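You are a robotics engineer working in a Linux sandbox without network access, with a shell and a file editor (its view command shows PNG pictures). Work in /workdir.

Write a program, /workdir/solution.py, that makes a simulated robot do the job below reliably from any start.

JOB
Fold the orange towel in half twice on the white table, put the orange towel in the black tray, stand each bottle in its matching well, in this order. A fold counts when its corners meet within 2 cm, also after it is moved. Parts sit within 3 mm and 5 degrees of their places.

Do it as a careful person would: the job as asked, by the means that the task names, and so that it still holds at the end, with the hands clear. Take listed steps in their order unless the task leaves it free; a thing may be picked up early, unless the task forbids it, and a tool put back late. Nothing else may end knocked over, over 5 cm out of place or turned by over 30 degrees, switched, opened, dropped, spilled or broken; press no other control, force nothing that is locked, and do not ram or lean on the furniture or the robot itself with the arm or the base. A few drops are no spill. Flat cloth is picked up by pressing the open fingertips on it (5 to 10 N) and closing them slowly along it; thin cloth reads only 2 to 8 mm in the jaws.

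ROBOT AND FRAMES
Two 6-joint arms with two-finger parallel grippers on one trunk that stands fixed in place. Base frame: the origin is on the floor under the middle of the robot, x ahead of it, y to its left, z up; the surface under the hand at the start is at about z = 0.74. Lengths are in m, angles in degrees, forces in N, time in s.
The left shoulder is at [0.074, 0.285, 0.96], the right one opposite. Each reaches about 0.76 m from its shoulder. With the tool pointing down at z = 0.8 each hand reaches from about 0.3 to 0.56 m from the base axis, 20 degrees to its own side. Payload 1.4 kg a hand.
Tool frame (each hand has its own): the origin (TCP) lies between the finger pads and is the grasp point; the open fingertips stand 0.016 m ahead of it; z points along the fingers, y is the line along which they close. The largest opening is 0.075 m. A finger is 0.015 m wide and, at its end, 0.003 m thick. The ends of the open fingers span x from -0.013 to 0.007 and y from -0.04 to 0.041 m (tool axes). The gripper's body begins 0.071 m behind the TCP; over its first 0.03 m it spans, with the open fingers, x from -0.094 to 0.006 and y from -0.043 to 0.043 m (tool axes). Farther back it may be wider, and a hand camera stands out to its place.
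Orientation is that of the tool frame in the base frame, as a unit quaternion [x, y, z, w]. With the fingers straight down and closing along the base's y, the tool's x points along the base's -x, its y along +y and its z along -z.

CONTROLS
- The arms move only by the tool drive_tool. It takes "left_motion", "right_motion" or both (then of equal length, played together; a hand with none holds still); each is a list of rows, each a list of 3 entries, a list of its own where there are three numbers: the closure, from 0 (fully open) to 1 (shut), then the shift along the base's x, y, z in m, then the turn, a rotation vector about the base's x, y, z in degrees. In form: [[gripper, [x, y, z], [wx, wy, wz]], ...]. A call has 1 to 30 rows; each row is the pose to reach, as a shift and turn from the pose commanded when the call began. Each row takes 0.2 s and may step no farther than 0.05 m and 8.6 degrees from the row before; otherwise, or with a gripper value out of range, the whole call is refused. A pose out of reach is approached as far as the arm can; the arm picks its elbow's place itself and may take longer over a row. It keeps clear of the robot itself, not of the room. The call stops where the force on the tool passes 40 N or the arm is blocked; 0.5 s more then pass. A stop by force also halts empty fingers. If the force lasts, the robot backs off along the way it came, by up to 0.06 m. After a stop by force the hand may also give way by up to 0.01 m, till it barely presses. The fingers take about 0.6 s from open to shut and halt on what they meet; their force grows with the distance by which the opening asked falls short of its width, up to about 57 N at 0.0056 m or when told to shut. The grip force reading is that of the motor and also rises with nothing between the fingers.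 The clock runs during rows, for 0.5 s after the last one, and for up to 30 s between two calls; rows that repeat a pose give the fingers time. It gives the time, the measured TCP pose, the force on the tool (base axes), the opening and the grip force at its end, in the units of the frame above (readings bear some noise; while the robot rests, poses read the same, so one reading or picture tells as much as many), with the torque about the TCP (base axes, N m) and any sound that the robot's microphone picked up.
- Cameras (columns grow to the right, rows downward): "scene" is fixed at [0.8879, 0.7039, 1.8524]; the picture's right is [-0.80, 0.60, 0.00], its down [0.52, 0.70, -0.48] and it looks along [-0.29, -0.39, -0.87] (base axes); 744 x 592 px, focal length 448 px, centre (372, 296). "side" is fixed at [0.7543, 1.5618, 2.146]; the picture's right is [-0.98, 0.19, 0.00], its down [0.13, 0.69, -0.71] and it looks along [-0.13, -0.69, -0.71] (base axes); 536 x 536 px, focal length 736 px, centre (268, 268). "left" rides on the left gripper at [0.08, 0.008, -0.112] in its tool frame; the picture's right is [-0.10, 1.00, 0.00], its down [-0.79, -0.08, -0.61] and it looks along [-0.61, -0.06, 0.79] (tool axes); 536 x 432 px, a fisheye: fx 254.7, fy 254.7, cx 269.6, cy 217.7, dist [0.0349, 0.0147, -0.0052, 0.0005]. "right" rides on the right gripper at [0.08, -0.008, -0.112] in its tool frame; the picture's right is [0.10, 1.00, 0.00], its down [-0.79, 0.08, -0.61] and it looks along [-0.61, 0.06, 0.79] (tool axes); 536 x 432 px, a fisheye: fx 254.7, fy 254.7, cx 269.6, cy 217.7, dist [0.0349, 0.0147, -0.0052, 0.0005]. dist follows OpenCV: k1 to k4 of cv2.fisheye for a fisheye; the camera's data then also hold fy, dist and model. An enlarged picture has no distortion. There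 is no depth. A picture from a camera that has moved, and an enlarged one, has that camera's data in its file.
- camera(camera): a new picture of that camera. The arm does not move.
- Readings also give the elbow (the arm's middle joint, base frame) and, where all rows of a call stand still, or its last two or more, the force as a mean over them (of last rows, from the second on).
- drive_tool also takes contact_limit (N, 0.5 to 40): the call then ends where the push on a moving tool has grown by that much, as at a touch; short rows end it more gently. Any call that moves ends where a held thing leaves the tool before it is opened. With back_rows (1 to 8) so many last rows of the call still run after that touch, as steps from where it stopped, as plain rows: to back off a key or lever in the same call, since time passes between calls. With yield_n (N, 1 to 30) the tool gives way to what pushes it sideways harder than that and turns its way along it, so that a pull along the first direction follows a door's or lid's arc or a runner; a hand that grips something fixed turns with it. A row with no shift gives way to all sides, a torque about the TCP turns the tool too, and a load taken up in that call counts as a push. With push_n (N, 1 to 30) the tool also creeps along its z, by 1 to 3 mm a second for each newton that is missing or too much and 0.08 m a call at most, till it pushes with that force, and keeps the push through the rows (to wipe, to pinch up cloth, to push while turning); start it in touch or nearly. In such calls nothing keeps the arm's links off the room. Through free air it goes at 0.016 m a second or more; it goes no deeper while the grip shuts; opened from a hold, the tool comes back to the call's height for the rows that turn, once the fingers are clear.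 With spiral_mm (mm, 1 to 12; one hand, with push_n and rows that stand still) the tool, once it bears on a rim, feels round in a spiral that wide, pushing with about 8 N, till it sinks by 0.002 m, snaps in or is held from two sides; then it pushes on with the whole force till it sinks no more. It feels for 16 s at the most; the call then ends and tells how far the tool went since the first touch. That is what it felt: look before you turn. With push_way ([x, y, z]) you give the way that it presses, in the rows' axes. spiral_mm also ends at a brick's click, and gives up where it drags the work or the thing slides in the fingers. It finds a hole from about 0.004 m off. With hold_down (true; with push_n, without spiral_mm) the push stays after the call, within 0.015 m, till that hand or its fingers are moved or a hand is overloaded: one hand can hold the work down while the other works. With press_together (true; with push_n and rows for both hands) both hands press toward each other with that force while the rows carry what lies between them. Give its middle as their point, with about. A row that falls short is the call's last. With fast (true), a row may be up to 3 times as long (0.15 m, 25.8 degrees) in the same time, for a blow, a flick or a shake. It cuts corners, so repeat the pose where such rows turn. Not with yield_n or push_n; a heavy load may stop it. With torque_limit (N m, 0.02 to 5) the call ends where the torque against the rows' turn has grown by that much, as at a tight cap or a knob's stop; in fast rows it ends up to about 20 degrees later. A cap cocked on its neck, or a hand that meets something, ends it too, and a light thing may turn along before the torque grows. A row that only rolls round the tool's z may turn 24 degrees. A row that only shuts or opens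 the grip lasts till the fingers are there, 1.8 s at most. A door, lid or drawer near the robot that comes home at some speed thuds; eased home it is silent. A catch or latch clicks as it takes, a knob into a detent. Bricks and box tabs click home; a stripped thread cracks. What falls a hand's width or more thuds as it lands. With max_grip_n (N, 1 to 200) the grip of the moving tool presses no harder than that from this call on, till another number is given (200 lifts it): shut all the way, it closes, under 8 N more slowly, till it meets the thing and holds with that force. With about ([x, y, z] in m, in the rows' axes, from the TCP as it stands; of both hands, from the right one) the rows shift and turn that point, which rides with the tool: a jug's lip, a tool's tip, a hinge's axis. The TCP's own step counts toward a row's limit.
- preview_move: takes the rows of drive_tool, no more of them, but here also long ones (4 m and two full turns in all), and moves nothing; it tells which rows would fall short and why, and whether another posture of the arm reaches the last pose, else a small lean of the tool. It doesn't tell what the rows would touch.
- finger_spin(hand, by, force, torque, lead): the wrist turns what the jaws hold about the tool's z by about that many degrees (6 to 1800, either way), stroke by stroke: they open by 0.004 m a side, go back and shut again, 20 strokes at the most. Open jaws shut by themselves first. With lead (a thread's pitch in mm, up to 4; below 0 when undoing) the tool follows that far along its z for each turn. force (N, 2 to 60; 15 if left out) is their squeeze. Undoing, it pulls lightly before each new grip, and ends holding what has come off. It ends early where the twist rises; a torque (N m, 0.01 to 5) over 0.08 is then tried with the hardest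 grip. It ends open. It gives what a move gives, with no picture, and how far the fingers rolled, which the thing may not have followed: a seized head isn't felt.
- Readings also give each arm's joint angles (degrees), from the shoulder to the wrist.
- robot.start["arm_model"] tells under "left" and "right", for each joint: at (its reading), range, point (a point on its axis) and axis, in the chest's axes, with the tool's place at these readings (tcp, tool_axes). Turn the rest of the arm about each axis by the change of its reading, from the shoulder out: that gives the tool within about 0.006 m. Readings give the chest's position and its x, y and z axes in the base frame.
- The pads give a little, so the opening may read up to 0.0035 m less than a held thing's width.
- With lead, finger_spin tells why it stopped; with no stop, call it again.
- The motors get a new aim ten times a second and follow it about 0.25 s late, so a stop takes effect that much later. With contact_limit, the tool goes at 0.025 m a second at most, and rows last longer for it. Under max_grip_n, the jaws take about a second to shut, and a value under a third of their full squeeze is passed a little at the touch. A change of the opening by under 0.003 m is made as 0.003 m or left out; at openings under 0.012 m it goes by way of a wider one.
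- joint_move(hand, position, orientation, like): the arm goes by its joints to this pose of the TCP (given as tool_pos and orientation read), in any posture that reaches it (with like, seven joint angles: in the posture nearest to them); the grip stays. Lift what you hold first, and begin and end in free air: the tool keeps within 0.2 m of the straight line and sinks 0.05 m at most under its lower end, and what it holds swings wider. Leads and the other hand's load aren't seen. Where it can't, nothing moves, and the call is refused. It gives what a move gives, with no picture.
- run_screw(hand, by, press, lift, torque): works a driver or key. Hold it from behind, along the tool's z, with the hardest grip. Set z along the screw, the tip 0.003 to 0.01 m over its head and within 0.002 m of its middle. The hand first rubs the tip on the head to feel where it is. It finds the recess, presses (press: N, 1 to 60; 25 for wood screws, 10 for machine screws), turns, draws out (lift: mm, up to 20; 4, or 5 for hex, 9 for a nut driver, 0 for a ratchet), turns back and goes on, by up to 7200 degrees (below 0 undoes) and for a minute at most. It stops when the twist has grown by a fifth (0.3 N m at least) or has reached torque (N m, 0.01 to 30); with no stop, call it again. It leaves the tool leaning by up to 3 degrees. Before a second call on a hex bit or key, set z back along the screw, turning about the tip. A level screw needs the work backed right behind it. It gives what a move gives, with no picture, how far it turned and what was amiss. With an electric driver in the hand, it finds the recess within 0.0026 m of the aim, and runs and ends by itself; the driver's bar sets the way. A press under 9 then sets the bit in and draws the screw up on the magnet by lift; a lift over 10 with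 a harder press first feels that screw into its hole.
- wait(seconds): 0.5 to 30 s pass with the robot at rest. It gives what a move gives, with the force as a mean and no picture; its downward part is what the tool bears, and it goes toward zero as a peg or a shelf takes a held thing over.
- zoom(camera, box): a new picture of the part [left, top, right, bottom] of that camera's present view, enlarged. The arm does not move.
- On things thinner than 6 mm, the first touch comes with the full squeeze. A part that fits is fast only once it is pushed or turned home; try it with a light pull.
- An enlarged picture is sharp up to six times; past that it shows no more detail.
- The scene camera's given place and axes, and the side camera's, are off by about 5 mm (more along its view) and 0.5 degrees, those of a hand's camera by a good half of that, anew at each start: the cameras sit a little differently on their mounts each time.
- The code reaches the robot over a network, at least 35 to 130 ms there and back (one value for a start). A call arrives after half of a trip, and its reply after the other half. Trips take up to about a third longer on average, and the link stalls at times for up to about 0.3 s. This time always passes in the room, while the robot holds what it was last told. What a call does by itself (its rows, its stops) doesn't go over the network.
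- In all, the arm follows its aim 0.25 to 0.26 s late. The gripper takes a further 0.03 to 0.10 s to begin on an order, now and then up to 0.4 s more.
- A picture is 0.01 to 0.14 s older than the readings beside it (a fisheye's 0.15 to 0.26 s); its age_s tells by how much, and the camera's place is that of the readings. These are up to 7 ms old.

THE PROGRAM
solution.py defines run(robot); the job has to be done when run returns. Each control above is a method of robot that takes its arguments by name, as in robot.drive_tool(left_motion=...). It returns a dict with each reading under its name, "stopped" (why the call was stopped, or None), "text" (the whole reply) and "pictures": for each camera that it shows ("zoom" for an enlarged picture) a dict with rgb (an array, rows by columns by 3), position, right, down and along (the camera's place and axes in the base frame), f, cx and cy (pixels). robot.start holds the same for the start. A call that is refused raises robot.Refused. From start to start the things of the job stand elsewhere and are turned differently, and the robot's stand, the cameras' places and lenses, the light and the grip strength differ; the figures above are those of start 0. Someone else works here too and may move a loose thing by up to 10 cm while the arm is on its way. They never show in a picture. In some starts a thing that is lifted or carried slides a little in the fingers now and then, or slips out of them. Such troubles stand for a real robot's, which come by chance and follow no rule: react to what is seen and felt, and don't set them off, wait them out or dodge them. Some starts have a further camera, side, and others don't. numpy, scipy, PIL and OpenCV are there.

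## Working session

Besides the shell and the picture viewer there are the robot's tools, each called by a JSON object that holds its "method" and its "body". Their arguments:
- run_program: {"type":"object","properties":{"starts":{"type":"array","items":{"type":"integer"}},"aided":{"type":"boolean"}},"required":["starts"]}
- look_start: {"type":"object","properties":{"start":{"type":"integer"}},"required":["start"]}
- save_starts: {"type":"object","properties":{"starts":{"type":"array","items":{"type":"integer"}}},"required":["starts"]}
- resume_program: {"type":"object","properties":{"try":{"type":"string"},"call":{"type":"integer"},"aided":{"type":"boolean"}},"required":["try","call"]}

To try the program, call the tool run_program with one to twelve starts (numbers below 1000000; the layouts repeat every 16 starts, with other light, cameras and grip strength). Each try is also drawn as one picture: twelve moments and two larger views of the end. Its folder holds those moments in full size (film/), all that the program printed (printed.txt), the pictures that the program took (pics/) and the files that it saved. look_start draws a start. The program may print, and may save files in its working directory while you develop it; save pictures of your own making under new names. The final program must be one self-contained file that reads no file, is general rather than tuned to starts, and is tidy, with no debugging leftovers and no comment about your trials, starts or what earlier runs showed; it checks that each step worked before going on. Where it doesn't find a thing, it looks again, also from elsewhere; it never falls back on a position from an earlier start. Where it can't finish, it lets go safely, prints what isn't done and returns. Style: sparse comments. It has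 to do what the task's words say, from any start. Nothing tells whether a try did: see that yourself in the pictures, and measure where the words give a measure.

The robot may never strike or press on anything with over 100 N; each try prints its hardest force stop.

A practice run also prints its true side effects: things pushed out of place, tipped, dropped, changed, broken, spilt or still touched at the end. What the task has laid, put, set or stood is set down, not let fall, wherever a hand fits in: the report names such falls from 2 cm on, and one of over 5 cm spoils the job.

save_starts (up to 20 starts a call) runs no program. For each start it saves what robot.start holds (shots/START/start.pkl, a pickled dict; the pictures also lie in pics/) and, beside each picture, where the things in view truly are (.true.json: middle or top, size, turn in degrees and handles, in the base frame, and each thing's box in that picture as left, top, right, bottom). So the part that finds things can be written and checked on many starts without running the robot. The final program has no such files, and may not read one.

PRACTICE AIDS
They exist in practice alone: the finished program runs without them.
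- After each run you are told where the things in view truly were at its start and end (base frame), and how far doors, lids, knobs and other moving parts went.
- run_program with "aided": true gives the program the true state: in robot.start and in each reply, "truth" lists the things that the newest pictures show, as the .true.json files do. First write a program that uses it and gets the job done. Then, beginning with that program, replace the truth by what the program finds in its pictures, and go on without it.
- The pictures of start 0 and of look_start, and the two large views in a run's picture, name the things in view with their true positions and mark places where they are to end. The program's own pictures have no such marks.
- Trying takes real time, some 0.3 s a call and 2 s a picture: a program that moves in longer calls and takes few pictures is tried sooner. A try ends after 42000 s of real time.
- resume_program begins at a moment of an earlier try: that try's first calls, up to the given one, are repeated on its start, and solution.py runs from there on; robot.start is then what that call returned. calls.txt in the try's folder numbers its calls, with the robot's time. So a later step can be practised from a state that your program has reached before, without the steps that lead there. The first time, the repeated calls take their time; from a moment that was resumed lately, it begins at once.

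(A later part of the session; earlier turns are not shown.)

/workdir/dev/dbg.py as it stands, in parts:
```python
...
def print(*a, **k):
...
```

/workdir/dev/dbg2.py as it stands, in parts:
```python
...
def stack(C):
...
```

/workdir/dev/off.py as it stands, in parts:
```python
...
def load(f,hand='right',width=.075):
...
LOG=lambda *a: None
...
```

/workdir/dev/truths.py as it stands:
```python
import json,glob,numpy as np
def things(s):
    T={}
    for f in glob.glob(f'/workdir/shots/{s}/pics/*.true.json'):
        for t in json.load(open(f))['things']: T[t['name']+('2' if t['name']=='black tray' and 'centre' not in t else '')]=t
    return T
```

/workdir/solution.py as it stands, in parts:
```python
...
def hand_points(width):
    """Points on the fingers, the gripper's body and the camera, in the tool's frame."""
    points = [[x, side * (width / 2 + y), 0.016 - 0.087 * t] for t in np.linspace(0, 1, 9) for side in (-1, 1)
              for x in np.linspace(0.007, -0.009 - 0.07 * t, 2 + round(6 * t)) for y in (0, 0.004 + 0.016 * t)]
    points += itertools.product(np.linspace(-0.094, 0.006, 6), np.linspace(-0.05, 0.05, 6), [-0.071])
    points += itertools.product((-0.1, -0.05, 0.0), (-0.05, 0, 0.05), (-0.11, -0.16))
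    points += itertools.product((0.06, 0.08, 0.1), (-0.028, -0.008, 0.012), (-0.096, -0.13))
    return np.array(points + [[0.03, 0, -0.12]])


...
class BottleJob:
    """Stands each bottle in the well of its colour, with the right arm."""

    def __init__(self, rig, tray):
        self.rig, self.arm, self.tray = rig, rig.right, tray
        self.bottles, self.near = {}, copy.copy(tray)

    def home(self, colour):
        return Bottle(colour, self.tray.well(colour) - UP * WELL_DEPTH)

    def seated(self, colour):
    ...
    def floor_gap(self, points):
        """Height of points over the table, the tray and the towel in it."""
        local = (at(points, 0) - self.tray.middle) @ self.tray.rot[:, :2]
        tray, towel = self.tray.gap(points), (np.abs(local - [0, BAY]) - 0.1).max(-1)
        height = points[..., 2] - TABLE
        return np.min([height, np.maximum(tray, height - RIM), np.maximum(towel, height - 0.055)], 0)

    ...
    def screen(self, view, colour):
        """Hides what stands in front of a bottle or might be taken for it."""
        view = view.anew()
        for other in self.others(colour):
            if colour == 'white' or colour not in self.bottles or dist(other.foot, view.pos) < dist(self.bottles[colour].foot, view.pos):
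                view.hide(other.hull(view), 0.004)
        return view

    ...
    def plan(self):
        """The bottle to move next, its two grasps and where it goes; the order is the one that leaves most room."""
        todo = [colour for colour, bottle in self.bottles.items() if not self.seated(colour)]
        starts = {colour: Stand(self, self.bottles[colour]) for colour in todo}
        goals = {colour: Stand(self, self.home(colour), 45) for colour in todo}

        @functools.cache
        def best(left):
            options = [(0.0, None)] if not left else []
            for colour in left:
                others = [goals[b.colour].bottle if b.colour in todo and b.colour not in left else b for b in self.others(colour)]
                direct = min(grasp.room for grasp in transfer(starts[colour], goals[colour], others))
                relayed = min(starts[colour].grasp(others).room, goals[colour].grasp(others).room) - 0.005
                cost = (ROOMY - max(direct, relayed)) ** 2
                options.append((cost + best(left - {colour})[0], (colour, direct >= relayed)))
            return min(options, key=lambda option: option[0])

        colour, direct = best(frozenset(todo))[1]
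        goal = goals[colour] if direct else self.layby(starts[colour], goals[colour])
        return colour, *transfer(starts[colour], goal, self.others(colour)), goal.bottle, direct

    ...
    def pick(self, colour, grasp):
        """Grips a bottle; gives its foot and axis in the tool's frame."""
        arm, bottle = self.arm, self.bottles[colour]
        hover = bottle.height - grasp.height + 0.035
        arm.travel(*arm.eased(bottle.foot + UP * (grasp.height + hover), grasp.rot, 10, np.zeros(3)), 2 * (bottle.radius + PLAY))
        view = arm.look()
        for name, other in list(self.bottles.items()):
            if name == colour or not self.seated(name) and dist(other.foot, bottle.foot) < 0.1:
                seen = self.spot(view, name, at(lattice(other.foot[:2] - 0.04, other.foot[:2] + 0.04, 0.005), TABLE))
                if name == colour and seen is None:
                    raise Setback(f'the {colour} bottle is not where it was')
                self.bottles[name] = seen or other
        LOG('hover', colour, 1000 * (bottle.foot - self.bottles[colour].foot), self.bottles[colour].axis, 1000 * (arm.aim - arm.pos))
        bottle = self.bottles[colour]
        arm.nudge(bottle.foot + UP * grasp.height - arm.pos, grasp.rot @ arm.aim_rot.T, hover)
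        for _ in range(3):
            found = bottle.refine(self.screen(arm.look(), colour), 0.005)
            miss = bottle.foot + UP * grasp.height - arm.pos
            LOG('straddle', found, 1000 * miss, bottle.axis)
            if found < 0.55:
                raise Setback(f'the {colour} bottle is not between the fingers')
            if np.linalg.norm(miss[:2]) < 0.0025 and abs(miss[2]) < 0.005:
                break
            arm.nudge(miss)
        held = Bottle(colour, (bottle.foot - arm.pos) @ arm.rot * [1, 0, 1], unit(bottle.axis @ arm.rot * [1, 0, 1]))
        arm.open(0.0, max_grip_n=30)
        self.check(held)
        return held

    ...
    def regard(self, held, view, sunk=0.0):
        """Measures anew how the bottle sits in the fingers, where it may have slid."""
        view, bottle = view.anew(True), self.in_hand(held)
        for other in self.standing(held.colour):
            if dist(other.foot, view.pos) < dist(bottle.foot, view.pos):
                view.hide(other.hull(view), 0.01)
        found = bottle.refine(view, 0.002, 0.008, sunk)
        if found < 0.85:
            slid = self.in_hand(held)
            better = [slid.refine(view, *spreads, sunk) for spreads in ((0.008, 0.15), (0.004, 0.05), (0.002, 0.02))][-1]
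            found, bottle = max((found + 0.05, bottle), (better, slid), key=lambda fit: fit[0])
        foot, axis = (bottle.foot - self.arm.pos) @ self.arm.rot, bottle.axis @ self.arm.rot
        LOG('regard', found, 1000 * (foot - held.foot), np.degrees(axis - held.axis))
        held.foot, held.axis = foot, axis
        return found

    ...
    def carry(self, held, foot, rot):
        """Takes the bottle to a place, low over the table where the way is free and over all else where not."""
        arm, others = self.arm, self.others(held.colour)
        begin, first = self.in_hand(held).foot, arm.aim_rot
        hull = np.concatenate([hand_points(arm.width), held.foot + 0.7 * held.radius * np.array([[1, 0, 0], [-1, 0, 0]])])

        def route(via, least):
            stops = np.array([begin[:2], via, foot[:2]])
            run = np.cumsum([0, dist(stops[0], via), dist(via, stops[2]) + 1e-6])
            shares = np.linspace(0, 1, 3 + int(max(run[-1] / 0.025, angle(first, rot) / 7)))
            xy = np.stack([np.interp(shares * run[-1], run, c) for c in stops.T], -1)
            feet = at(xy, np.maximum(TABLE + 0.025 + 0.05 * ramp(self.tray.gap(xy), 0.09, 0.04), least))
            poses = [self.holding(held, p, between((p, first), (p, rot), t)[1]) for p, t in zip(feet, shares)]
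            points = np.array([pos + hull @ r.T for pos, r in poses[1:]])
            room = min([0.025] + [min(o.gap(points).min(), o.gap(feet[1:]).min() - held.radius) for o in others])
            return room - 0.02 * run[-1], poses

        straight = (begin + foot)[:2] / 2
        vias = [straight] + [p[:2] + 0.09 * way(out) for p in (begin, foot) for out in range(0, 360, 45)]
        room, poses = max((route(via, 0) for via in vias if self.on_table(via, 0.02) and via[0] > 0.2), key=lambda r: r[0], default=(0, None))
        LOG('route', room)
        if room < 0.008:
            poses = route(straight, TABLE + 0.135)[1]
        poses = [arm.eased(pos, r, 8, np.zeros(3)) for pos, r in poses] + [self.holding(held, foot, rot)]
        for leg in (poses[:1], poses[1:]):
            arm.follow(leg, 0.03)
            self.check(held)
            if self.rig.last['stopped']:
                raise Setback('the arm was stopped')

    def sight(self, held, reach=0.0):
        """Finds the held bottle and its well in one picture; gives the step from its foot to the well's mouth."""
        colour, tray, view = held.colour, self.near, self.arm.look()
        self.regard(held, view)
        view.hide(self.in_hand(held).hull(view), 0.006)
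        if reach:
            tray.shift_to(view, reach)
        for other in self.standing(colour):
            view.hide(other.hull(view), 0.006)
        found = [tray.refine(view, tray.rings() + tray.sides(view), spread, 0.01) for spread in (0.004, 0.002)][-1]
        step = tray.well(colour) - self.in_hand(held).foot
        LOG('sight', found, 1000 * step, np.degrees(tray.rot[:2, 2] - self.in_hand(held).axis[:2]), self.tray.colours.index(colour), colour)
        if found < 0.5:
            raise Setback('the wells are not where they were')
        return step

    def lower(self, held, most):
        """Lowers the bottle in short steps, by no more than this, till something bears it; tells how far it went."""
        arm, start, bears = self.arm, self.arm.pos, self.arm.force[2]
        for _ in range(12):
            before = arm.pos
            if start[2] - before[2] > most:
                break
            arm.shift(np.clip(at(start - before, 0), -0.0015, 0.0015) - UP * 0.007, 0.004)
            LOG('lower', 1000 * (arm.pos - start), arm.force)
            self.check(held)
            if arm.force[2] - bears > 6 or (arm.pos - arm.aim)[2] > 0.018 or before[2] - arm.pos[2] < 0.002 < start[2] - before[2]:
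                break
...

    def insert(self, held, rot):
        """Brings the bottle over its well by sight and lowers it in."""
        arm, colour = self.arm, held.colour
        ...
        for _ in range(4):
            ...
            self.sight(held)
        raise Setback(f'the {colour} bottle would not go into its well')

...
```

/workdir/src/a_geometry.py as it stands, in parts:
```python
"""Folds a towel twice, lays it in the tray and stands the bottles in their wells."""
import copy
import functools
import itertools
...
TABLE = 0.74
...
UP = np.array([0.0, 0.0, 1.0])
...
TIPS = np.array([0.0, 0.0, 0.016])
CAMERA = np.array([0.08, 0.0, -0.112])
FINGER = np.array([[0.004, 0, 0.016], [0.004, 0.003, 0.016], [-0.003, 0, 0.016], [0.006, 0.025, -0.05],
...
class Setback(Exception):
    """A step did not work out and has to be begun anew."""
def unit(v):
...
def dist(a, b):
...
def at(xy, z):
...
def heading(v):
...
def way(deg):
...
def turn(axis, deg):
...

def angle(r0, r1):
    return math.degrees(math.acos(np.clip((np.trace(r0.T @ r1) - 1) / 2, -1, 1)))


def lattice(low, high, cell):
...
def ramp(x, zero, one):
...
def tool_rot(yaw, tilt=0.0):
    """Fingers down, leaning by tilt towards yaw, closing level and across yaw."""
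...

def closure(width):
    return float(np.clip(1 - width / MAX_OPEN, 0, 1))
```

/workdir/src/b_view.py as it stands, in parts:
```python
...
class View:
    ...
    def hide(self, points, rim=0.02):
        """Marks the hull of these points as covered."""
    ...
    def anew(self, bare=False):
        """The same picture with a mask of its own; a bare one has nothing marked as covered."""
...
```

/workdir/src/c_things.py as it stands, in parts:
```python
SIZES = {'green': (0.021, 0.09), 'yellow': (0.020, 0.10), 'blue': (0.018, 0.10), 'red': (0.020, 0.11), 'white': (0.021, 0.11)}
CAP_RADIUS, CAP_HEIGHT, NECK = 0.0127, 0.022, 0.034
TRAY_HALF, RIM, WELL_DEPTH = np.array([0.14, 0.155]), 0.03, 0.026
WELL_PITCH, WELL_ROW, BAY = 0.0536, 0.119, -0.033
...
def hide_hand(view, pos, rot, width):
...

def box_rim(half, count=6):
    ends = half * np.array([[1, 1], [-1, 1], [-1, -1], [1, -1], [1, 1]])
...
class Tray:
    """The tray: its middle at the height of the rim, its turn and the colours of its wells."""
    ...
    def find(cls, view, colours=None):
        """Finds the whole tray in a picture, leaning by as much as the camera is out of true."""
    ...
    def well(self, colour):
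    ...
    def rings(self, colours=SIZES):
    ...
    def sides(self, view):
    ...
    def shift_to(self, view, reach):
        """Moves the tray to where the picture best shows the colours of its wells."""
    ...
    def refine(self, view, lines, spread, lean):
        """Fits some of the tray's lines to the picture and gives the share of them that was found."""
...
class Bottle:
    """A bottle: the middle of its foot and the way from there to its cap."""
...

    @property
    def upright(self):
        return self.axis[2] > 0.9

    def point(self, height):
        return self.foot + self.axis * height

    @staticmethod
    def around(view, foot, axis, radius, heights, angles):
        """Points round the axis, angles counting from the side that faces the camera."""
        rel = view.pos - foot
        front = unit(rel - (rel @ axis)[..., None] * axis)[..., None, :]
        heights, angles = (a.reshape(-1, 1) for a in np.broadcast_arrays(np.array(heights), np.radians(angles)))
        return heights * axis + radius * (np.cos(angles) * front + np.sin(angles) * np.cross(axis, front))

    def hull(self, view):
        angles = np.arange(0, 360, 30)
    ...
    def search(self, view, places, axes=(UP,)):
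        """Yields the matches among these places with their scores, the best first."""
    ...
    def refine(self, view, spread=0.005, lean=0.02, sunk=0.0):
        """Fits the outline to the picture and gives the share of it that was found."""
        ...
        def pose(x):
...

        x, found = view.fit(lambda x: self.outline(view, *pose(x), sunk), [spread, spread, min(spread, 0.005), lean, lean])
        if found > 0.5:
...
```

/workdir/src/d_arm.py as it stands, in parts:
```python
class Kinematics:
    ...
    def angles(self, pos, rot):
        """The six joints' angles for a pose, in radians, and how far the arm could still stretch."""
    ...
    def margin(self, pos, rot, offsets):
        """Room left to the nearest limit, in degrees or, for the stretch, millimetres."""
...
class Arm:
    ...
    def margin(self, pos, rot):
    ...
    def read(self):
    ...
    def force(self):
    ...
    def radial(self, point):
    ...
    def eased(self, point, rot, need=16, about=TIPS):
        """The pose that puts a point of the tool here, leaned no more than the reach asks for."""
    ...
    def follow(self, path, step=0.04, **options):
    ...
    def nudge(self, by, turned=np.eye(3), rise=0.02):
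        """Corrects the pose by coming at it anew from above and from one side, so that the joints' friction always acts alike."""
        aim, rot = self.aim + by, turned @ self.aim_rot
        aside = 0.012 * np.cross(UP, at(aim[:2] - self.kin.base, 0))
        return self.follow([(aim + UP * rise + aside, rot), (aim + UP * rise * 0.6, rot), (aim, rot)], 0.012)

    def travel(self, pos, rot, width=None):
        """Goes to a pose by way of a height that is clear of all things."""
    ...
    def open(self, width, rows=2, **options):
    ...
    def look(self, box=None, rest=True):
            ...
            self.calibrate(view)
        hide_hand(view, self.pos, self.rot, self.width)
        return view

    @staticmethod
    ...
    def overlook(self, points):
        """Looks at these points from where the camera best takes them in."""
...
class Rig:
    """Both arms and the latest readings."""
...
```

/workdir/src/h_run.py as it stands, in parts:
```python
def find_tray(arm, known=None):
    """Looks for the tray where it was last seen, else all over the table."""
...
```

View /tmp/m.png

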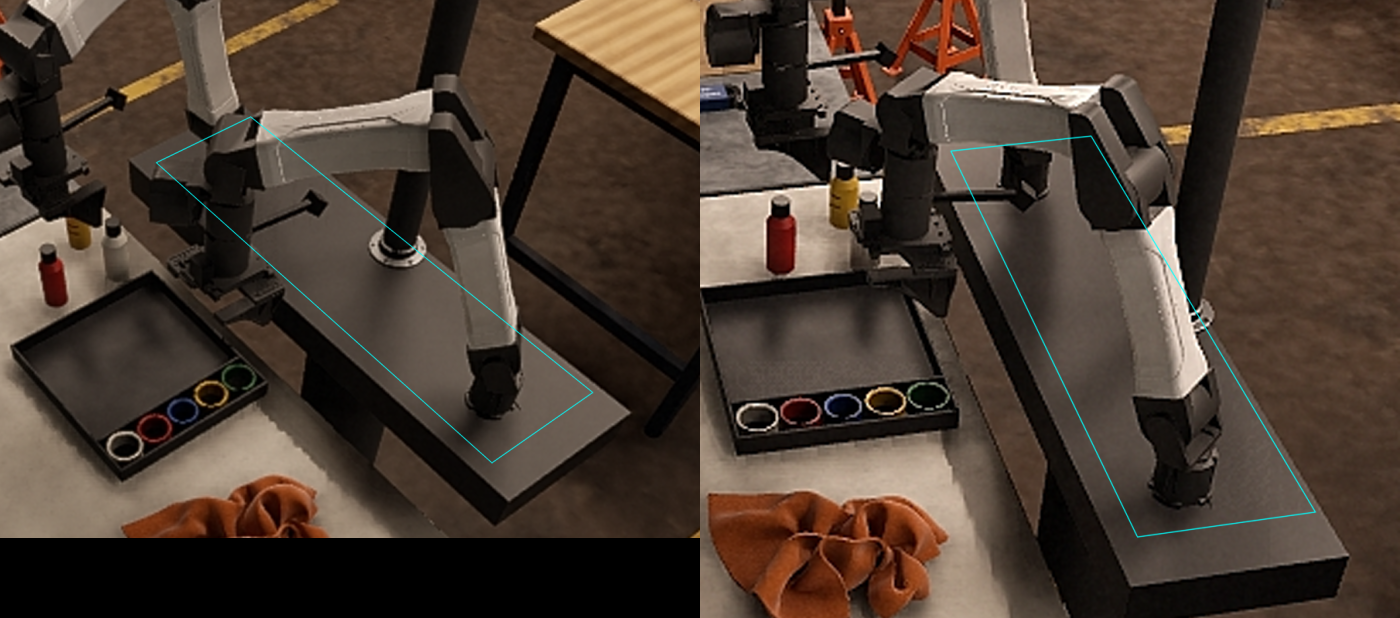

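```bash
cd /workdir && cat > src/g_bottles.py <<'E'
TILTS = np.arange(-180, 180, 5)
YAWS = np.arange(0, 360, 10)
HOLDS = np.array([[tool_rot(yaw, tilt) for yaw in YAWS] for tilt in TILTS])
LYING = at(way(np.arange(0, 360, 15)), 0)
ROOMY, TIGHT = 0.016, 0.003
PLAY = 0.009

Grasp = namedtuple('Grasp', 'room height hold')


def hand_points(width):
    """Points on the fingers, the gripper's body and the camera, in the tool's frame."""
    points = [[x, side * (width / 2 + y), 0.016 - 0.087 * t] for t in np.linspace(0, 1, 9) for side in (-1, 1)
              for x in np.linspace(0.007, -0.009 - 0.07 * t, 2 + round(6 * t)) for y in (0, 0.004 + 0.016 * t)]
    points += itertools.product(np.linspace(-0.094, 0.006, 6), np.linspace(-0.05, 0.05, 6), [-0.071])
    points += itertools.product((-0.1, -0.05, 0.0), (-0.05, 0, 0.05), (-0.11, -0.16))
    points += itertools.product((0.06, 0.08, 0.1), (-0.028, -0.008, 0.012), (-0.096, -0.13))
    return np.array(points + [[0.03, 0, -0.12]])


class Stand:
    """All the ways in which the hand can hold a bottle at one place: below the shoulder or, far off, by the cap."""

    def __init__(self, job, bottle, flattest=180):
        arm, self.bottle, self.gaps = job.arm, bottle, {}
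        body = max(0.053, bottle.height - 0.045)
        self.heights = np.where((TILTS > 62) & bottle.upright, bottle.height - CAP_HEIGHT / 2, body)
        rots, places = bottle.frame @ HOLDS, bottle.grip(self.heights[:, None, None]) + np.zeros((len(YAWS), 3))
        out = way(arm.radial(bottle.foot))
        reach = np.zeros(rots.shape[:2])
        for i, j in np.argwhere((rots[..., 2, 2] < -0.15) & (np.abs(rots[..., 2, 1]) < 0.3) & (np.abs(TILTS) <= flattest)[:, None]):
            reach[i, j] = min(arm.margin(places[i, j] + UP * rise, rots[i, j]) for rise in (0, 0.055))
        self.able = reach > 8
        rots, places = rots[self.able], places[self.able]
        self.points = places[:, None] + hand_points(2 * (bottle.radius + PLAY)) @ rots.swapaxes(-1, -2)
        eyes = places + UP * 0.03 + rots @ CAMERA
        self.sight = np.linspace(eyes, bottle.foot + UP * 0.025 + 0.02 * at(unit(eyes - bottle.foot), 0), 14, axis=1)
        self.free = np.min([job.floor_gap(self.points).min(-1) + 0.006, plate_gap(self.points).min(-1) - 0.01,
                            0.008 + plate_gap(self.sight).min(-1), (reach[self.able] - 8) / 700], 0).clip(max=ROOMY)
        self.strain = 0.001 * (np.linalg.norm(rots[:, :2, 2] - 0.25 * out, axis=1) + 0.5 * (1 + unit(rots[:, :2, 0]) @ out)) + 0.02 * np.abs(rots[:, 2, 1])

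    def rooms(self, others):
        for other in others:
            if other not in self.gaps:
                self.gaps[other] = np.minimum(other.gap(self.points).min(-1), 0.01 + 0.4 * other.gap(self.sight).min(-1).clip(0))
        rooms = np.full(self.able.shape, -1.0)
        rooms[self.able] = np.min([self.free] + [self.gaps[other] for other in others], 0) - self.strain
        return rooms

    def grasp(self, others, tilt=None):
        rooms = self.rooms(others)
        i = rooms.max(1).argmax() if tilt is None else tilt
        return Grasp(rooms[i].max(), self.heights[i], self.bottle.frame @ HOLDS[i, rooms[i].argmax()])


def transfer(start, goal, others):
    """The room and the best two grasps, of one tilt to the bottle, that take it from one stand to another."""
    rooms = [stand.rooms(others).max(1) for stand in (start, goal)]
    tilt = (np.minimum(*rooms) + 0.1 * sum(rooms) - (start.heights != goal.heights)).argmax()
    return min(room[tilt] for room in rooms), start.grasp(others, tilt), goal.grasp(others, tilt)


class BottleJob:
    """Stands each bottle in the well of its colour, with the right arm."""

    def __init__(self, rig, tray):
        self.rig, self.arm, self.tray, self.near = rig, rig.right, tray, tray
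        self.bottles, self.seated, self.held, self.surveys = {}, set(), None, 0

    def home(self, colour):
        return Bottle(colour, self.near.well(colour) - UP * WELL_DEPTH)

    def others(self, colour):
        return [self.home(name) if name in self.seated else bottle for name, bottle in self.bottles.items() if name != colour]

    def floor_gap(self, points):
        """Height of points over the table, the tray and the towel in it."""
        local = (at(points, 0) - self.tray.middle) @ self.tray.rot[:, :2]
        tray, towel = self.tray.gap(points), (np.abs(local - [0, BAY]) - 0.1).max(-1)
        height = points[..., 2] - TABLE
        return np.min([height, np.maximum(tray, height - RIM), np.maximum(towel, height - self.pile)], 0)

    @property
    def pile(self):
        """How high the towel stands; a bottle that has fallen on it shows how low it is there."""
        return min([0.05] + [b.point(b.height / 2)[2] - b.radius - TABLE for name, b in self.bottles.items()
                             if name not in self.seated and self.tray.gap(b.foot) < 0])

    def on_table(self, points, border=0.0):
        x, y = np.moveaxis(points[..., :2] - self.tray.middle[:2], -1, 0)
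        return (x > border - 0.175) & (x < 0.535 - border) & (y > border - 0.405) & (y < 0.785 - border)

    def screen(self, view, colour):
        """Hides what stands in front of a bottle or might be taken for it."""
        view = view.anew()
        for other in self.others(colour):
            if colour == 'white' or colour not in self.bottles or dist(other.foot, view.pos) < dist(self.bottles[colour].foot, view.pos):
                view.hide(other.hull(view), 0.004)
        return view

    def spot(self, view, colour, places, axes=(UP,)):
        """The bottle of this colour at one of these places, and how well it fits the picture."""
        view, best = self.screen(view, colour), (0.85 if colour == 'white' else 0.7, None)
        for score, bottle in itertools.islice(Bottle(colour).search(view, places, axes), 5):
            if score < 0.9 or best[0] > 0.93:
                break
            loose = not bottle.upright or self.tray.gap(bottle.foot) < 0
            found = [bottle.refine(view, spread, lean * (8 if loose else 1)) for spread, lean in ((0.008, 0.02), (0.003, 0.01))][-1]
            LOG('spot', colour, score, found, bottle)
            best = max(best, (found, bottle), key=lambda fit: fit[0])
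        return best

    def inspect(self):
        """Looks at the tray anew and tells which bottles stand in their wells."""
        view = self.arm.overlook(at(self.tray.middle[:2] + box_rim(TRAY_HALF, 3), TABLE + RIM))
        seen = Tray.find(view, self.tray.colours)
        if seen is None:
            self.tray = find_tray(self.arm, self.tray)
            view = self.arm.look()
            seen = Tray.find(view, self.tray.colours) or self.tray
        self.near, self.seated, self.bottles = seen, set(), {}
        for colour in sorted(SIZES, key=lambda name: dist(seen.well(name), view.pos)):
            bottle = self.home(colour)
            found = bottle.refine(self.screen(view, colour), 0.003, 0.03, WELL_DEPTH)
            score = bottle.score(view, bottle.foot[None], bottle.axis)[0]
            LOG('inspect', colour, found, score, 1000 * (bottle.foot - self.home(colour).foot))
            if found > 0.7 and score > 0.5 and dist(bottle.foot, self.home(colour).foot) < 0.01:
                self.seated.add(colour)
                self.bottles[colour] = bottle
        self.near = self.tray = Tray(at(seen.middle, TABLE + RIM), heading(seen.rot[:, 0]), seen.colours)

    def survey(self):
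        """Looks over the table till it has seen all the bottles, standing or lying."""
        self.inspect()
        places = at(lattice(self.tray.middle[:2] - [0.2, 0.45], self.tray.middle[:2] + [0.54, 0.5], 0.008), TABLE)
        places = places[self.on_table(places, -0.015)]
        places[self.tray.gap(places) < 0, 2] += 0.022
        shifts = [[0.02, -0.27], [0.25, -0.2], [0, -0.03], [-0.06, -0.3], [0.27, 0.03], [0.15, -0.32], [0.05, 0.25], [0.3, 0.25]]
        for shift in shifts[self.surveys % 2:] + shifts[:self.surveys % 2]:
            missing = [colour for colour in SIZES if colour not in self.bottles]
            if not missing:
                break
            middle = self.tray.middle[:2] + shift
            view = self.arm.overlook(at(middle + box_rim(np.array([0.16, 0.14]), 2), TABLE + 0.05))
            around = places[np.linalg.norm(places[:, :2] - middle, axis=1) < 0.4]
            for colour in missing:
                fit = self.spot(view, colour, around)
                if fit[0] < 0.93:
                    fit = max(fit, self.spot(view, colour, around[::2], LYING), key=lambda fit: fit[0])
                if fit[1]:
                    self.bottles[colour] = fit[1].settled(self.tray.gap(fit[1].foot) < 0.05)
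        self.surveys += 1

    def plan(self):
        """The bottle to move next, its two grasps and where it goes; the order is the one that leaves most room."""
        todo = [colour for colour in self.bottles if colour not in self.seated]
        starts = {colour: Stand(self, self.bottles[colour]) for colour in todo}
        goals = {colour: Stand(self, self.home(colour), 45) for colour in todo}
        standing = [b for b in self.others(None) if b.colour in self.seated]

        @functools.cache
        def best(left):
            options = [(0.0, None)] if not left else []
            for colour in sorted(left):
                others = standing + [(starts if name in left else goals)[name].bottle for name in todo if name != colour]
                direct = transfer(starts[colour], goals[colour], others)[0]
                relayed = min(starts[colour].grasp(others).room, goals[colour].grasp(others).room) - 0.005
                cost = (ROOMY - max(direct, relayed)) ** 2
                options.append((cost + best(left - {colour})[0], (colour, direct >= relayed)))
            return min(options, key=lambda option: option[0])

        colour, direct = best(frozenset(todo))[1]
        others = self.others(colour)
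        goal = goals[colour] if direct else self.layby(starts[colour], goals[colour], others)
        room, pick, place = transfer(starts[colour], goal, others)
        if room < -0.005:
            raise Setback(f'there is no room to move the {colour} bottle')
        return colour, pick, place, goal.bottle, direct

    def free_places(self, colour, near, out, count):
        """Free places on the table about so far from the shoulder, the nearest first."""
        places = at(lattice(self.tray.middle[:2] - [0.2, 0.4], self.tray.middle[:2] + [0.4, 0.4], 0.03), TABLE).reshape(-1, 3)
        gap = np.min([self.tray.gap(places), places[:, 0] - 0.2] + [other.gap(places) for other in self.others(colour)], 0)
        off = np.abs(np.linalg.norm(places[:, :2] - self.arm.kin.base, axis=1) - out)
        score = np.minimum(gap, 0.1) - 0.3 * off - 0.05 * np.linalg.norm(places - near, axis=1) + self.on_table(places, 0.07)
        return places[np.argsort(-score)[:count]]

    def layby(self, start, goal, others):
        """A place to put a bottle down and take it anew, where one grasp can't bring it to its well."""
        bottle = start.bottle
        places = np.concatenate([self.free_places(bottle.colour, bottle.foot, out, 2) for out in (0.36, 0.45, 0.53)])
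        stands = [Stand(self, Bottle(bottle.colour, place)) for place in places]
        room, stand = max(((min(transfer(start, s, others)[0], transfer(s, goal, others)[0] + 0.004), s) for s in stands), key=lambda r: r[0])
        if room > TIGHT or bottle.upright:
            return stand
        axes = [at(way(self.arm.radial(places[2]) + off), 0) for off in (135, 180, 225)]
        stands = [Stand(self, Bottle(bottle.colour, place + UP * bottle.radius - axis * bottle.height / 2, axis))
                  for place in places[:4] for axis in axes]
        return max(stands, key=lambda s: min(transfer(start, s, others)[0], transfer(s, stand, others)[0] + 0.004))

    def pick(self, colour, grasp):
        """Looks for a bottle from close by, straddles it and grips it."""
        arm, bottle = self.arm, self.bottles[colour]
        hover = max(bottle.point(bottle.height)[2] - bottle.grip(grasp.height)[2], bottle.radius) + 0.035
        arm.travel(*arm.eased(bottle.grip(grasp.height) + UP * hover, grasp.hold, 8, np.zeros(3)), 2 * (bottle.radius + PLAY))
        view = arm.look()
        for other in [bottle] + [b for b in self.others(colour) if b.colour not in self.seated and dist(b.foot, bottle.foot) < 0.12]:
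            under = other.point(other.height / 2 * (not other.upright)) - UP * other.radius * (not other.upright)
            seen = self.spot(view, other.colour, under + at(lattice((-0.025, -0.025), (0.026, 0.026), 0.005), 0), [other.axis])[1]
            if other is bottle and (seen is None or seen.axis @ bottle.axis < 0.97):
                raise Setback(f'the {colour} bottle is not where it was')
            self.bottles[other.colour] = seen or other
        LOG('hover', colour, 1000 * (self.bottles[colour].foot - bottle.foot), self.bottles[colour].axis, 1000 * (arm.aim - arm.pos))
        rot = swing(bottle.axis, self.bottles[colour].settled(True).axis) @ grasp.hold
        bottle = self.bottles[colour]
        if min([1] + [o.gap(bottle.grip(grasp.height) + hand_points(arm.width) @ rot.T).min() for o in self.others(colour)]) < min(grasp.room - 0.008, 0):
            raise Setback(f'another bottle is in the way of the {colour} one')
        arm.nudge(bottle.grip(grasp.height) - arm.pos, rot @ arm.aim_rot.T, hover)
        for attempt in range(3):
            found = bottle.refine(self.screen(arm.look().anew(True), colour), 0.005, 0.01 if bottle.upright else 0.04)
            miss = bottle.grip(grasp.height) - arm.pos
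            LOG('straddle', found, 1000 * miss, bottle.axis)
            if found < 0.55:
                raise Setback(f'the {colour} bottle is not between the fingers')
            if attempt == 2 or np.linalg.norm(miss[:2]) < 0.0025 and abs(miss[2]) < 0.004:
                break
            arm.nudge(miss)
        self.held = Bottle(colour, (bottle.foot - arm.pos) @ arm.rot * [1, 0, 1], unit(bottle.axis @ arm.rot * [1, 0, 1]))
        del self.bottles[colour]
        arm.open(0.0, max_grip_n=30)
        self.check()

    def check(self):
        if self.arm.width < 0.018:
            colour, self.held = self.held.colour, None
            raise Setback(f'the {colour} bottle left the fingers')

    def in_hand(self):
        return Bottle(self.held.colour, self.arm.pos + self.arm.rot @ self.held.foot, self.arm.rot @ self.held.axis)

    def regard(self, view):
        """Measures anew how the bottle sits in the fingers, where it may have slid."""
        view, bottle = view.anew(True), self.in_hand()
        for other in self.others(bottle.colour):
            if dist(other.foot, view.pos) < dist(bottle.foot, view.pos):
                view.hide(other.hull(view), 0.01)
        found = bottle.refine(view, 0.002, 0.008)
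        if found < 0.85:
            slid = self.in_hand()
            better = [slid.refine(view, *spreads) for spreads in ((0.008, 0.15), (0.004, 0.05), (0.002, 0.02))][-1]
            found, bottle = max((found + 0.05, bottle), (better, slid), key=lambda fit: fit[0])
        foot, axis = (bottle.foot - self.arm.pos) @ self.arm.rot, bottle.axis @ self.arm.rot
        LOG('regard', found, 1000 * (foot - self.held.foot), np.degrees(axis - self.held.axis))
        self.held = Bottle(bottle.colour, foot, axis)

    def holding(self, foot, rot, axis=UP):
        """The pose, turned about like rot, that holds the bottle along an axis with its foot here."""
        rot = swing(rot @ self.held.axis, axis) @ rot
        return foot - rot @ self.held.foot, rot

    def carry(self, end):
        """Takes the bottle to a pose of the hand, no higher over the table than the things on the way ask for."""
        arm, held, others = self.arm, self.held, self.others(self.held.colour)
        upright = self.in_hand().upright and (end[1] @ held.axis)[2] > 0.9
        rim = np.array([np.cross(held.axis, [0, 1, 0]), [0, 1, 0]]) * held.radius
        body = np.concatenate([held.point(z) + way(np.arange(0, 360, 30)) @ rim for z in (0, 0.035, 0.07)] + [[held.point(held.height)]])
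        hull, lifts = np.concatenate([body, hand_points(arm.width)]), np.arange(0, 0.14, 0.02)
        joints = [arm.kin.angles(*pose)[0] for pose in ((arm.aim, arm.aim_rot), end)]

        def route(via):
            stops = np.array([arm.aim[:2], via, end[0][:2]])
            run = np.cumsum([0, dist(stops[0], via), dist(via, stops[2]) + 1e-6])
            shares = np.linspace(0, 1, 3 + int(max(run[-1] / 0.02, angle(arm.aim_rot, end[1]) / 6)))
            rots = [arm.kin.pose(joints[0] + (joints[1] - joints[0]) * t)[1] for t in shares]
            rots = np.array([self.holding(UP, rot)[1] for rot in rots] if upright else rots)
            places = at(np.stack([np.interp(shares * run[-1], run, c) for c in stops.T], -1), 0)
            points = places[:, None] + hull @ rots.swapaxes(-1, -2)
            ground = TABLE + 0.018 + (self.pile + 0.003) * ramp(self.tray.gap(points), 0.05, 0.015)
            places[:, 2] = (ground - points[..., 2]).max(1)
            tried = points + UP * (places[:, 2:, None] + lifts[:, None, None, None])
            blocked = np.min([np.ones(tried.shape[:2])] + [other.gap(tried).min(-1) for other in others], 0)
            need = (blocked < np.minimum(0.013, blocked[0, [0, -1]].min() - 0.001).clip(0.004)).sum(0).clip(max=len(lifts) - 1)
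            need = np.max([np.pad(need, 1)[k:k + len(need)] for k in range(3)], 0)
            places[:, 2] += lifts[need]
            return run[-1] + 3 * lifts[need].sum() + plate_gap(points + UP * places[:, 2:, None]).clip(max=0).sum() * -9, list(zip(places, rots))

        vias = [p[:2] + far * way(out) for p in (arm.aim, end[0]) for far in (0.06, 0.12) for out in range(0, 360, 45)]
        vias = [via for via in vias if self.on_table(via, 0.03) and via[0] > 0.22 and 0.25 < dist(via, arm.kin.base) < 0.6]
        cost, poses = min(map(route, vias + [(arm.aim + end[0])[:2] / 2]), key=lambda r: r[0])
        LOG('route', cost, len(poses), max(pos[2] for pos, _ in poses) - arm.aim[2])
        poses = [(at(arm.aim, max(poses[0][0][2], arm.aim[2])), arm.aim_rot)] + [arm.eased(*pose, 5, np.zeros(3)) for pose in poses[1:]]
        arrived = arm.follow(poses + [end], 0.025)
        self.check()
        if not arrived:
            raise Setback('the arm was stopped')

    def sight(self, reach=0.0):
        """Finds the held bottle and its well in one picture; gives the step from its foot to the well's mouth."""
        colour, tray, view = self.held.colour, self.near, self.arm.look()
        self.regard(view)
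        view.hide(self.in_hand().hull(view), 0.006)
        if reach:
            tray.shift_to(view, reach)
        for other in self.others(colour):
            view.hide(other.hull(view), 0.006)
        found = [tray.refine(view, tray.rings() + tray.sides(view), spread, 0.01) for spread in (0.004, 0.002)][-1]
        step = tray.well(colour) - self.in_hand().foot
        LOG('sight', found, 1000 * step, np.degrees(tray.rot[:2, 2] - self.in_hand().axis[:2]), self.tray.colours.index(colour), colour)
        if found < 0.5:
            raise Setback('the wells are not where they were')
        return step

    def lower(self, most):
        """Lowers the bottle in short steps, by no more than this, till something bears it; tells how far it went."""
        arm, start, bears, slow = self.arm, self.arm.pos, self.arm.force[2], False
        for _ in range(12):
            before = arm.pos
            arm.shift(np.clip(0.5 * at(start - before, 0), -0.001, 0.001) * (start[2] - before[2] < 0.012) - UP * 0.007, 0.004)
            LOG('lower', 1000 * (arm.pos - start), arm.force)
            self.check()
            push, again, slow = arm.force[2] - bears, slow, before[2] - arm.pos[2] < 0.003
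            if start[2] - arm.pos[2] > most or push > 6 or slow and (again or push > 2.5):
                break
        return start[2] - arm.pos[2]

    def insert(self, rot):
        """Brings the bottle over its well by sight and lowers it in."""
        arm, colour = self.arm, self.held.colour
        self.near = copy.copy(self.tray)
        self.carry(self.holding(self.near.well(colour) + [0, -0.03, 0.04], rot))
        self.sight(0.03)
        for _ in range(4):
            pos, turned = self.holding(self.near.well(colour) + UP * 0.014, arm.rot)
            arm.nudge(pos - arm.pos, turned @ arm.rot.T)
            step = self.sight()
            for _ in range(3):
                if np.linalg.norm(step[:2]) > 0.0015:
                    arm.nudge(at(step, step[2] + 0.014 - np.clip(step[2] + 0.014, -0.006, 0.004)))
                    step = self.sight()
            hover = arm.aim
            sunk = self.lower(WELL_DEPTH - step[2]) + step[2]
            LOG('sunk', sunk)
            if sunk > 0.015:
                return
            arm.follow([(hover, arm.aim_rot)], 0.01)
            arm.nudge(np.zeros(3))
            self.sight()
        raise Setback(f'the {colour} bottle would not go into its well')

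    def set_down(self, goal, rot):
        arm = self.arm
        self.carry(self.holding(goal.foot + UP * 0.02, rot, goal.axis))
        self.regard(arm.look())
        pos, turned = self.holding(goal.foot + UP * 0.015, arm.rot, goal.axis)
        arm.nudge(pos - arm.pos, turned @ arm.rot.T, 0.01)
        self.lower(0.035)

    def release(self):
        arm, self.held = self.arm, None
        arm.open(max(arm.width + 2 * PLAY, 0.055), max_grip_n=200)
        arm.follow([arm.eased(arm.aim + UP * rise, arm.aim_rot, 8, np.zeros(3)) for rise in (0.02, 0.04, 0.06, 0.085)], 0.02)

    def move_next(self):
        colour, pick, place, goal, direct = self.plan()
        LOG('plan', colour, direct, pick.room, place.room, [(heading(-g.hold[:, 0]), math.degrees(math.acos(-g.hold[2, 2]))) for g in (pick, place)], goal.foot, goal.axis)
        self.pick(colour, pick)
        if direct:
            self.insert(place.hold)
            self.seated.add(colour)
        else:
            self.set_down(goal, place.hold)
        self.bottles[colour], self.near = goal, self.tray
        self.release()

    def put_aside(self):
        """Frees the hand after a setback, setting down what it still holds."""
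        self.near = self.tray
        if self.held:
            bottle = self.in_hand()
            axis = UP if bottle.upright else unit(at(bottle.axis, 0))
            place = self.free_places(bottle.colour, bottle.foot, 0.45, 1)[0]
            rot = turn(UP, (self.arm.radial(place) - self.arm.radial(bottle.foot)) * bottle.upright) @ self.arm.rot
            with contextlib.suppress(Setback):
                self.set_down(Bottle(bottle.colour, place + UP * bottle.radius * (not bottle.upright), axis), rot)
        self.release()

    def stand_all(self):
        """Gives the colours of the bottles that are not in their wells at the end."""
        for _ in range(8):
            self.survey()
            if len(self.seated) == len(SIZES):
                break
            try:
                for _ in range(12):
                    if len(self.seated) < len(self.bottles):
                        self.move_next()
            except Setback as setback:
                LOG('setback', setback)
                self.put_aside()
        return [colour for colour in SIZES if colour not in self.seated]

E
python3 - <<'E'
p='src/a_geometry.py'; s=open(p).read()
s=s.replace("import copy\n","import contextlib\nimport copy\n")
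s=s.replace('''def angle(r0, r1):''','''def swing(a, b):
    """The least turn that takes one direction into another."""
    return turn(np.cross(a, b), math.degrees(math.atan2(np.linalg.norm(np.cross(a, b)), np.dot(a, b))))


def angle(r0, r1):''')
s=s.replace('''def closure(''','''def plate_gap(points):
    """Distance of points from the plate that carries the arms."""
    return np.max([points[..., 0] - PLATE[0], np.abs(points[..., 1]) - PLATE[1], points[..., 2] - PLATE[2], 0.83 - points[..., 2]], 0)


def closure(''')
s=s.replace("CAMERA = ","PLATE = np.array([0.163, 0.44, 0.885])\nCAMERA = ")
open(p,'w').write(s)
p='src/d_arm.py'; s=open(p).read()
s=s.replace("swing","slew")
s=s.replace("""        aside = 0.012 * np.cross(UP, at(aim[:2] - self.kin.base, 0))
""","""        out = at(aim[:2] - self.kin.base, 0)
        aside = 0.01 * (np.cross(UP, out) - out)
""")
s=s.replace("""        hide_hand(view, self.pos, self.rot, self.width)
""","""        hide_hand(view, self.pos, self.rot, self.width)
        hide_plate(view)
""")
open(p,'w').write(s)
p='src/c_things.py'; s=open(p).read()
s=s.replace('''def box_rim(''','''def hide_plate(view):
    for y in np.arange(-PLATE[1], PLATE[1], 0.04):
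        strip = np.array([[x, y + dy, PLATE[2]] for x in np.linspace(0, PLATE[0], 9) for dy in (0, 0.04)])
        strip = strip[unit(strip - view.pos) @ view.rot[:, 2] > 0.2]
        if len(strip) > 2:
            view.hide(strip, 0.005)


def box_rim(''')
s=s.replace('''    def point(self, height):
        return self.foot + self.axis * height
''','''    @property
    def frame(self):
        return swing(UP, self.axis) if self.upright else turn(UP, heading(self.axis)) @ turn([0, 1, 0], math.degrees(math.acos(self.axis[2])))

    def point(self, height):
        return self.foot + self.axis * height

    def grip(self, height):
        return self.point(height) + UP * 0.003 * (not self.upright)

    def settled(self, propped):
        """The same bottle squared to the table, unless something may prop it up."""
        if self.axis[2] > (0.998 if propped else 0.9):
            return Bottle(self.colour, self.foot if propped else at(self.foot, TABLE))
        return self if propped else Bottle(self.colour, at(self.foot, TABLE + self.radius), unit(at(self.axis, 0)))
''')
s=s.replace("[spread, spread, min(spread, 0.005), lean, lean]","[spread, spread, min(spread, 0.005 + lean / 30), lean, lean]")
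open(p,'w').write(s)
E
cat > dev/t_plan.py <<'E'
exec(open('/workdir/dev/off.py').read()); exec(open('/workdir/dev/truths.py').read())
NAMES={'wax':'green','compound':'yellow','sealant':'blue','polish':'red','glaze':'white'}
class R: pass
def job_of(s):
    r=R(); r.start=pickle.load(open(f'/workdir/shots/{s}/start.pkl','rb')); rig=Rig(r); T=things(s)
    job=BottleJob(rig,Tray(at(T['black tray']['centre'],.77),0,tuple(SIZES)))
    job.bottles={c:Bottle(c,at(T[n+' bottle']['centre'],TABLE)) for n,c in NAMES.items()}
    return job
def show(s,job):
    out=[]; t=time.time()
    while len(job.seated)<len(job.bottles) and len(out)<9:
        try: c,a,b,goal,direct=job.plan()
        except Setback as e: out.append(str(e)); break
        job.bottles[c]=goal; direct and job.seated.add(c); tl=lambda g: math.degrees(math.acos(-g.hold[2,2]))*np.sign(-g.hold[2,0]+1e-6)
        out.append(f"{c[:1]}{'' if direct else '*' if goal.upright else '_'} t{tl(a):.0f}>{tl(b):.0f} {heading(-a.hold[:,0]):.0f}>{heading(-b.hold[:,0]):.0f} {1000*a.room:.0f}/{1000*b.room:.0f}")
    print(s,' | '.join(out),f'{time.time()-t:.0f}s')
if sys.argv[1]=='lie':
    for p in ((.33,-.35),(.45,-.33),(.6,-.3),(.7,-.25),(.42,-.12)):
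        for h in (0,60,120,180):
            job=job_of(0); ax=at(way(h),0); job.bottles={'red':Bottle('red',at(p,.76+.02*(p[1]>-.2))-ax*.055,ax)}; show((p,h),job)
else:
    for s in map(int,sys.argv[1:]): show(s,job_of(s))
E
python3 dev/t_plan.py 0 2 5 8 10 12 14 15; python3 dev/t_plan.py lie
```

```text
0 b t40>40 10>40 16/16 | g t40>40 -0>70 16/16 | y t-5>-5 -50>-0 16/14 | r t10>10 -10>40 16/15 | w t15>15 -70>30 15/13 3s
2 g t45>45 30>160 16/9 | w t-25>-25 20>160 15/15 | y t-10>-10 -60>-20 15/15 | r t15>15 20>-0 16/16 | b t20>20 10>10 14/8 2s
5 g t-20>-20 -100>-0 15/14 | b t25>25 -0>40 16/16 | y t-10>-10 -100>-0 15/12 | r t0>0 -0>40 16/16 | w t0>0 -30>-30 16/14 3s
8 w t40>40 60>40 15/16 | r t35>35 -0>10 16/16 | b t30>30 20>10 16/16 | y t35>35 -0>20 16/16 | g t10>10 10>-0 16/16 2s
10 w t25>25 20>50 16/16 | g t45>45 10>160 15/9 | y t-10>-10 -10>-20 16/15 | r t-10>-10 10>160 15/15 | b t5>5 -0>-0 16/10 2s
12 w t40>40 -50>30 15/16 | r t35>35 -0>10 16/16 | b* t60>60 30>10 15/15 | b t40>40 10>10 16/15 | y t10>10 -0>-0 16/16 | g t10>10 -10>-0 16/16 3s
14 w t40>40 -0>30 16/16 | r t35>35 -10>10 16/16 | b t30>30 -0>10 16/16 | y t10>10 -10>-0 16/16 | g* t75>75 10>-10 13/13 | g t40>40 -10>10 16/15 3s
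15 g t10>10 -0>60 16/16 | w t25>25 -70>40 16/16 | r t25>25 20>10 16/16 | b* t55>55 -0>-0 15/15 | b t15>15 -0>-0 16/16 | y t0>0 -20>-0 16/12 3s
((0.33, -0.35), 0) r* t-30>60 -0>-50 5/15 | r t15>15 -20>40 16/16 0s
((0.33, -0.35), 60) r_ t0>0 -120>-58 12/13 | r* t35>-55 -58>-110 11/15 | r t15>15 -20>40 16/16 1s
((0.33, -0.35), 120) r* t30>-60 -60>-120 11/15 | r t15>15 -20>40 16/16 0s
((0.33, -0.35), 180) r* t20>-70 -0>-110 8/5 | r t15>15 -10>40 16/16 0s
((0.45, -0.33), 0) r* t-10>80 -0>30 10/15 | r t15>15 -20>40 16/16 0s
((0.45, -0.33), 60) r_ t-10>-10 -120>-58 11/11 | r* t35>-55 -58>-110 11/15 | r t15>15 -20>40 16/16 1s
((0.45, -0.33), 120) r* t30>-60 -60>-120 11/15 | r t15>15 -20>40 16/16 0s
((0.45, -0.33), 180) r t50>-40 -0>140 13/15 0s
((0.6, -0.3), 0) there is no room to move the red bottle 0s
((0.6, -0.3), 60) r_ t-25>-25 -120>32 5/9 | r t50>-40 32>140 13/15 0s
((0.6, -0.3), 120) r* t35>-55 -60>-110 11/15 | r t15>15 -20>40 16/16 0s
((0.6, -0.3), 180) r t50>-40 -0>140 13/15 0s
((0.7, -0.25), 0) there is no room to move the red bottle 0s
((0.7, -0.25), 60) there is no room to move the red bottle 0s
((0.7, -0.25), 120) there is no room to move the red bottle 0s
((0.7, -0.25), 180) r t50>-40 -0>140 13/15 0s
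((0.42, -0.12), 0) there is no room to move the red bottle 0s
((0.42, -0.12), 60) there is no room to move the red bottle 0s
((0.42, -0.12), 120) r t50>-40 -60>-60 2/15 0s
((0.42, -0.12), 180) r t50>-40 -0>-60 3/15 0s
```

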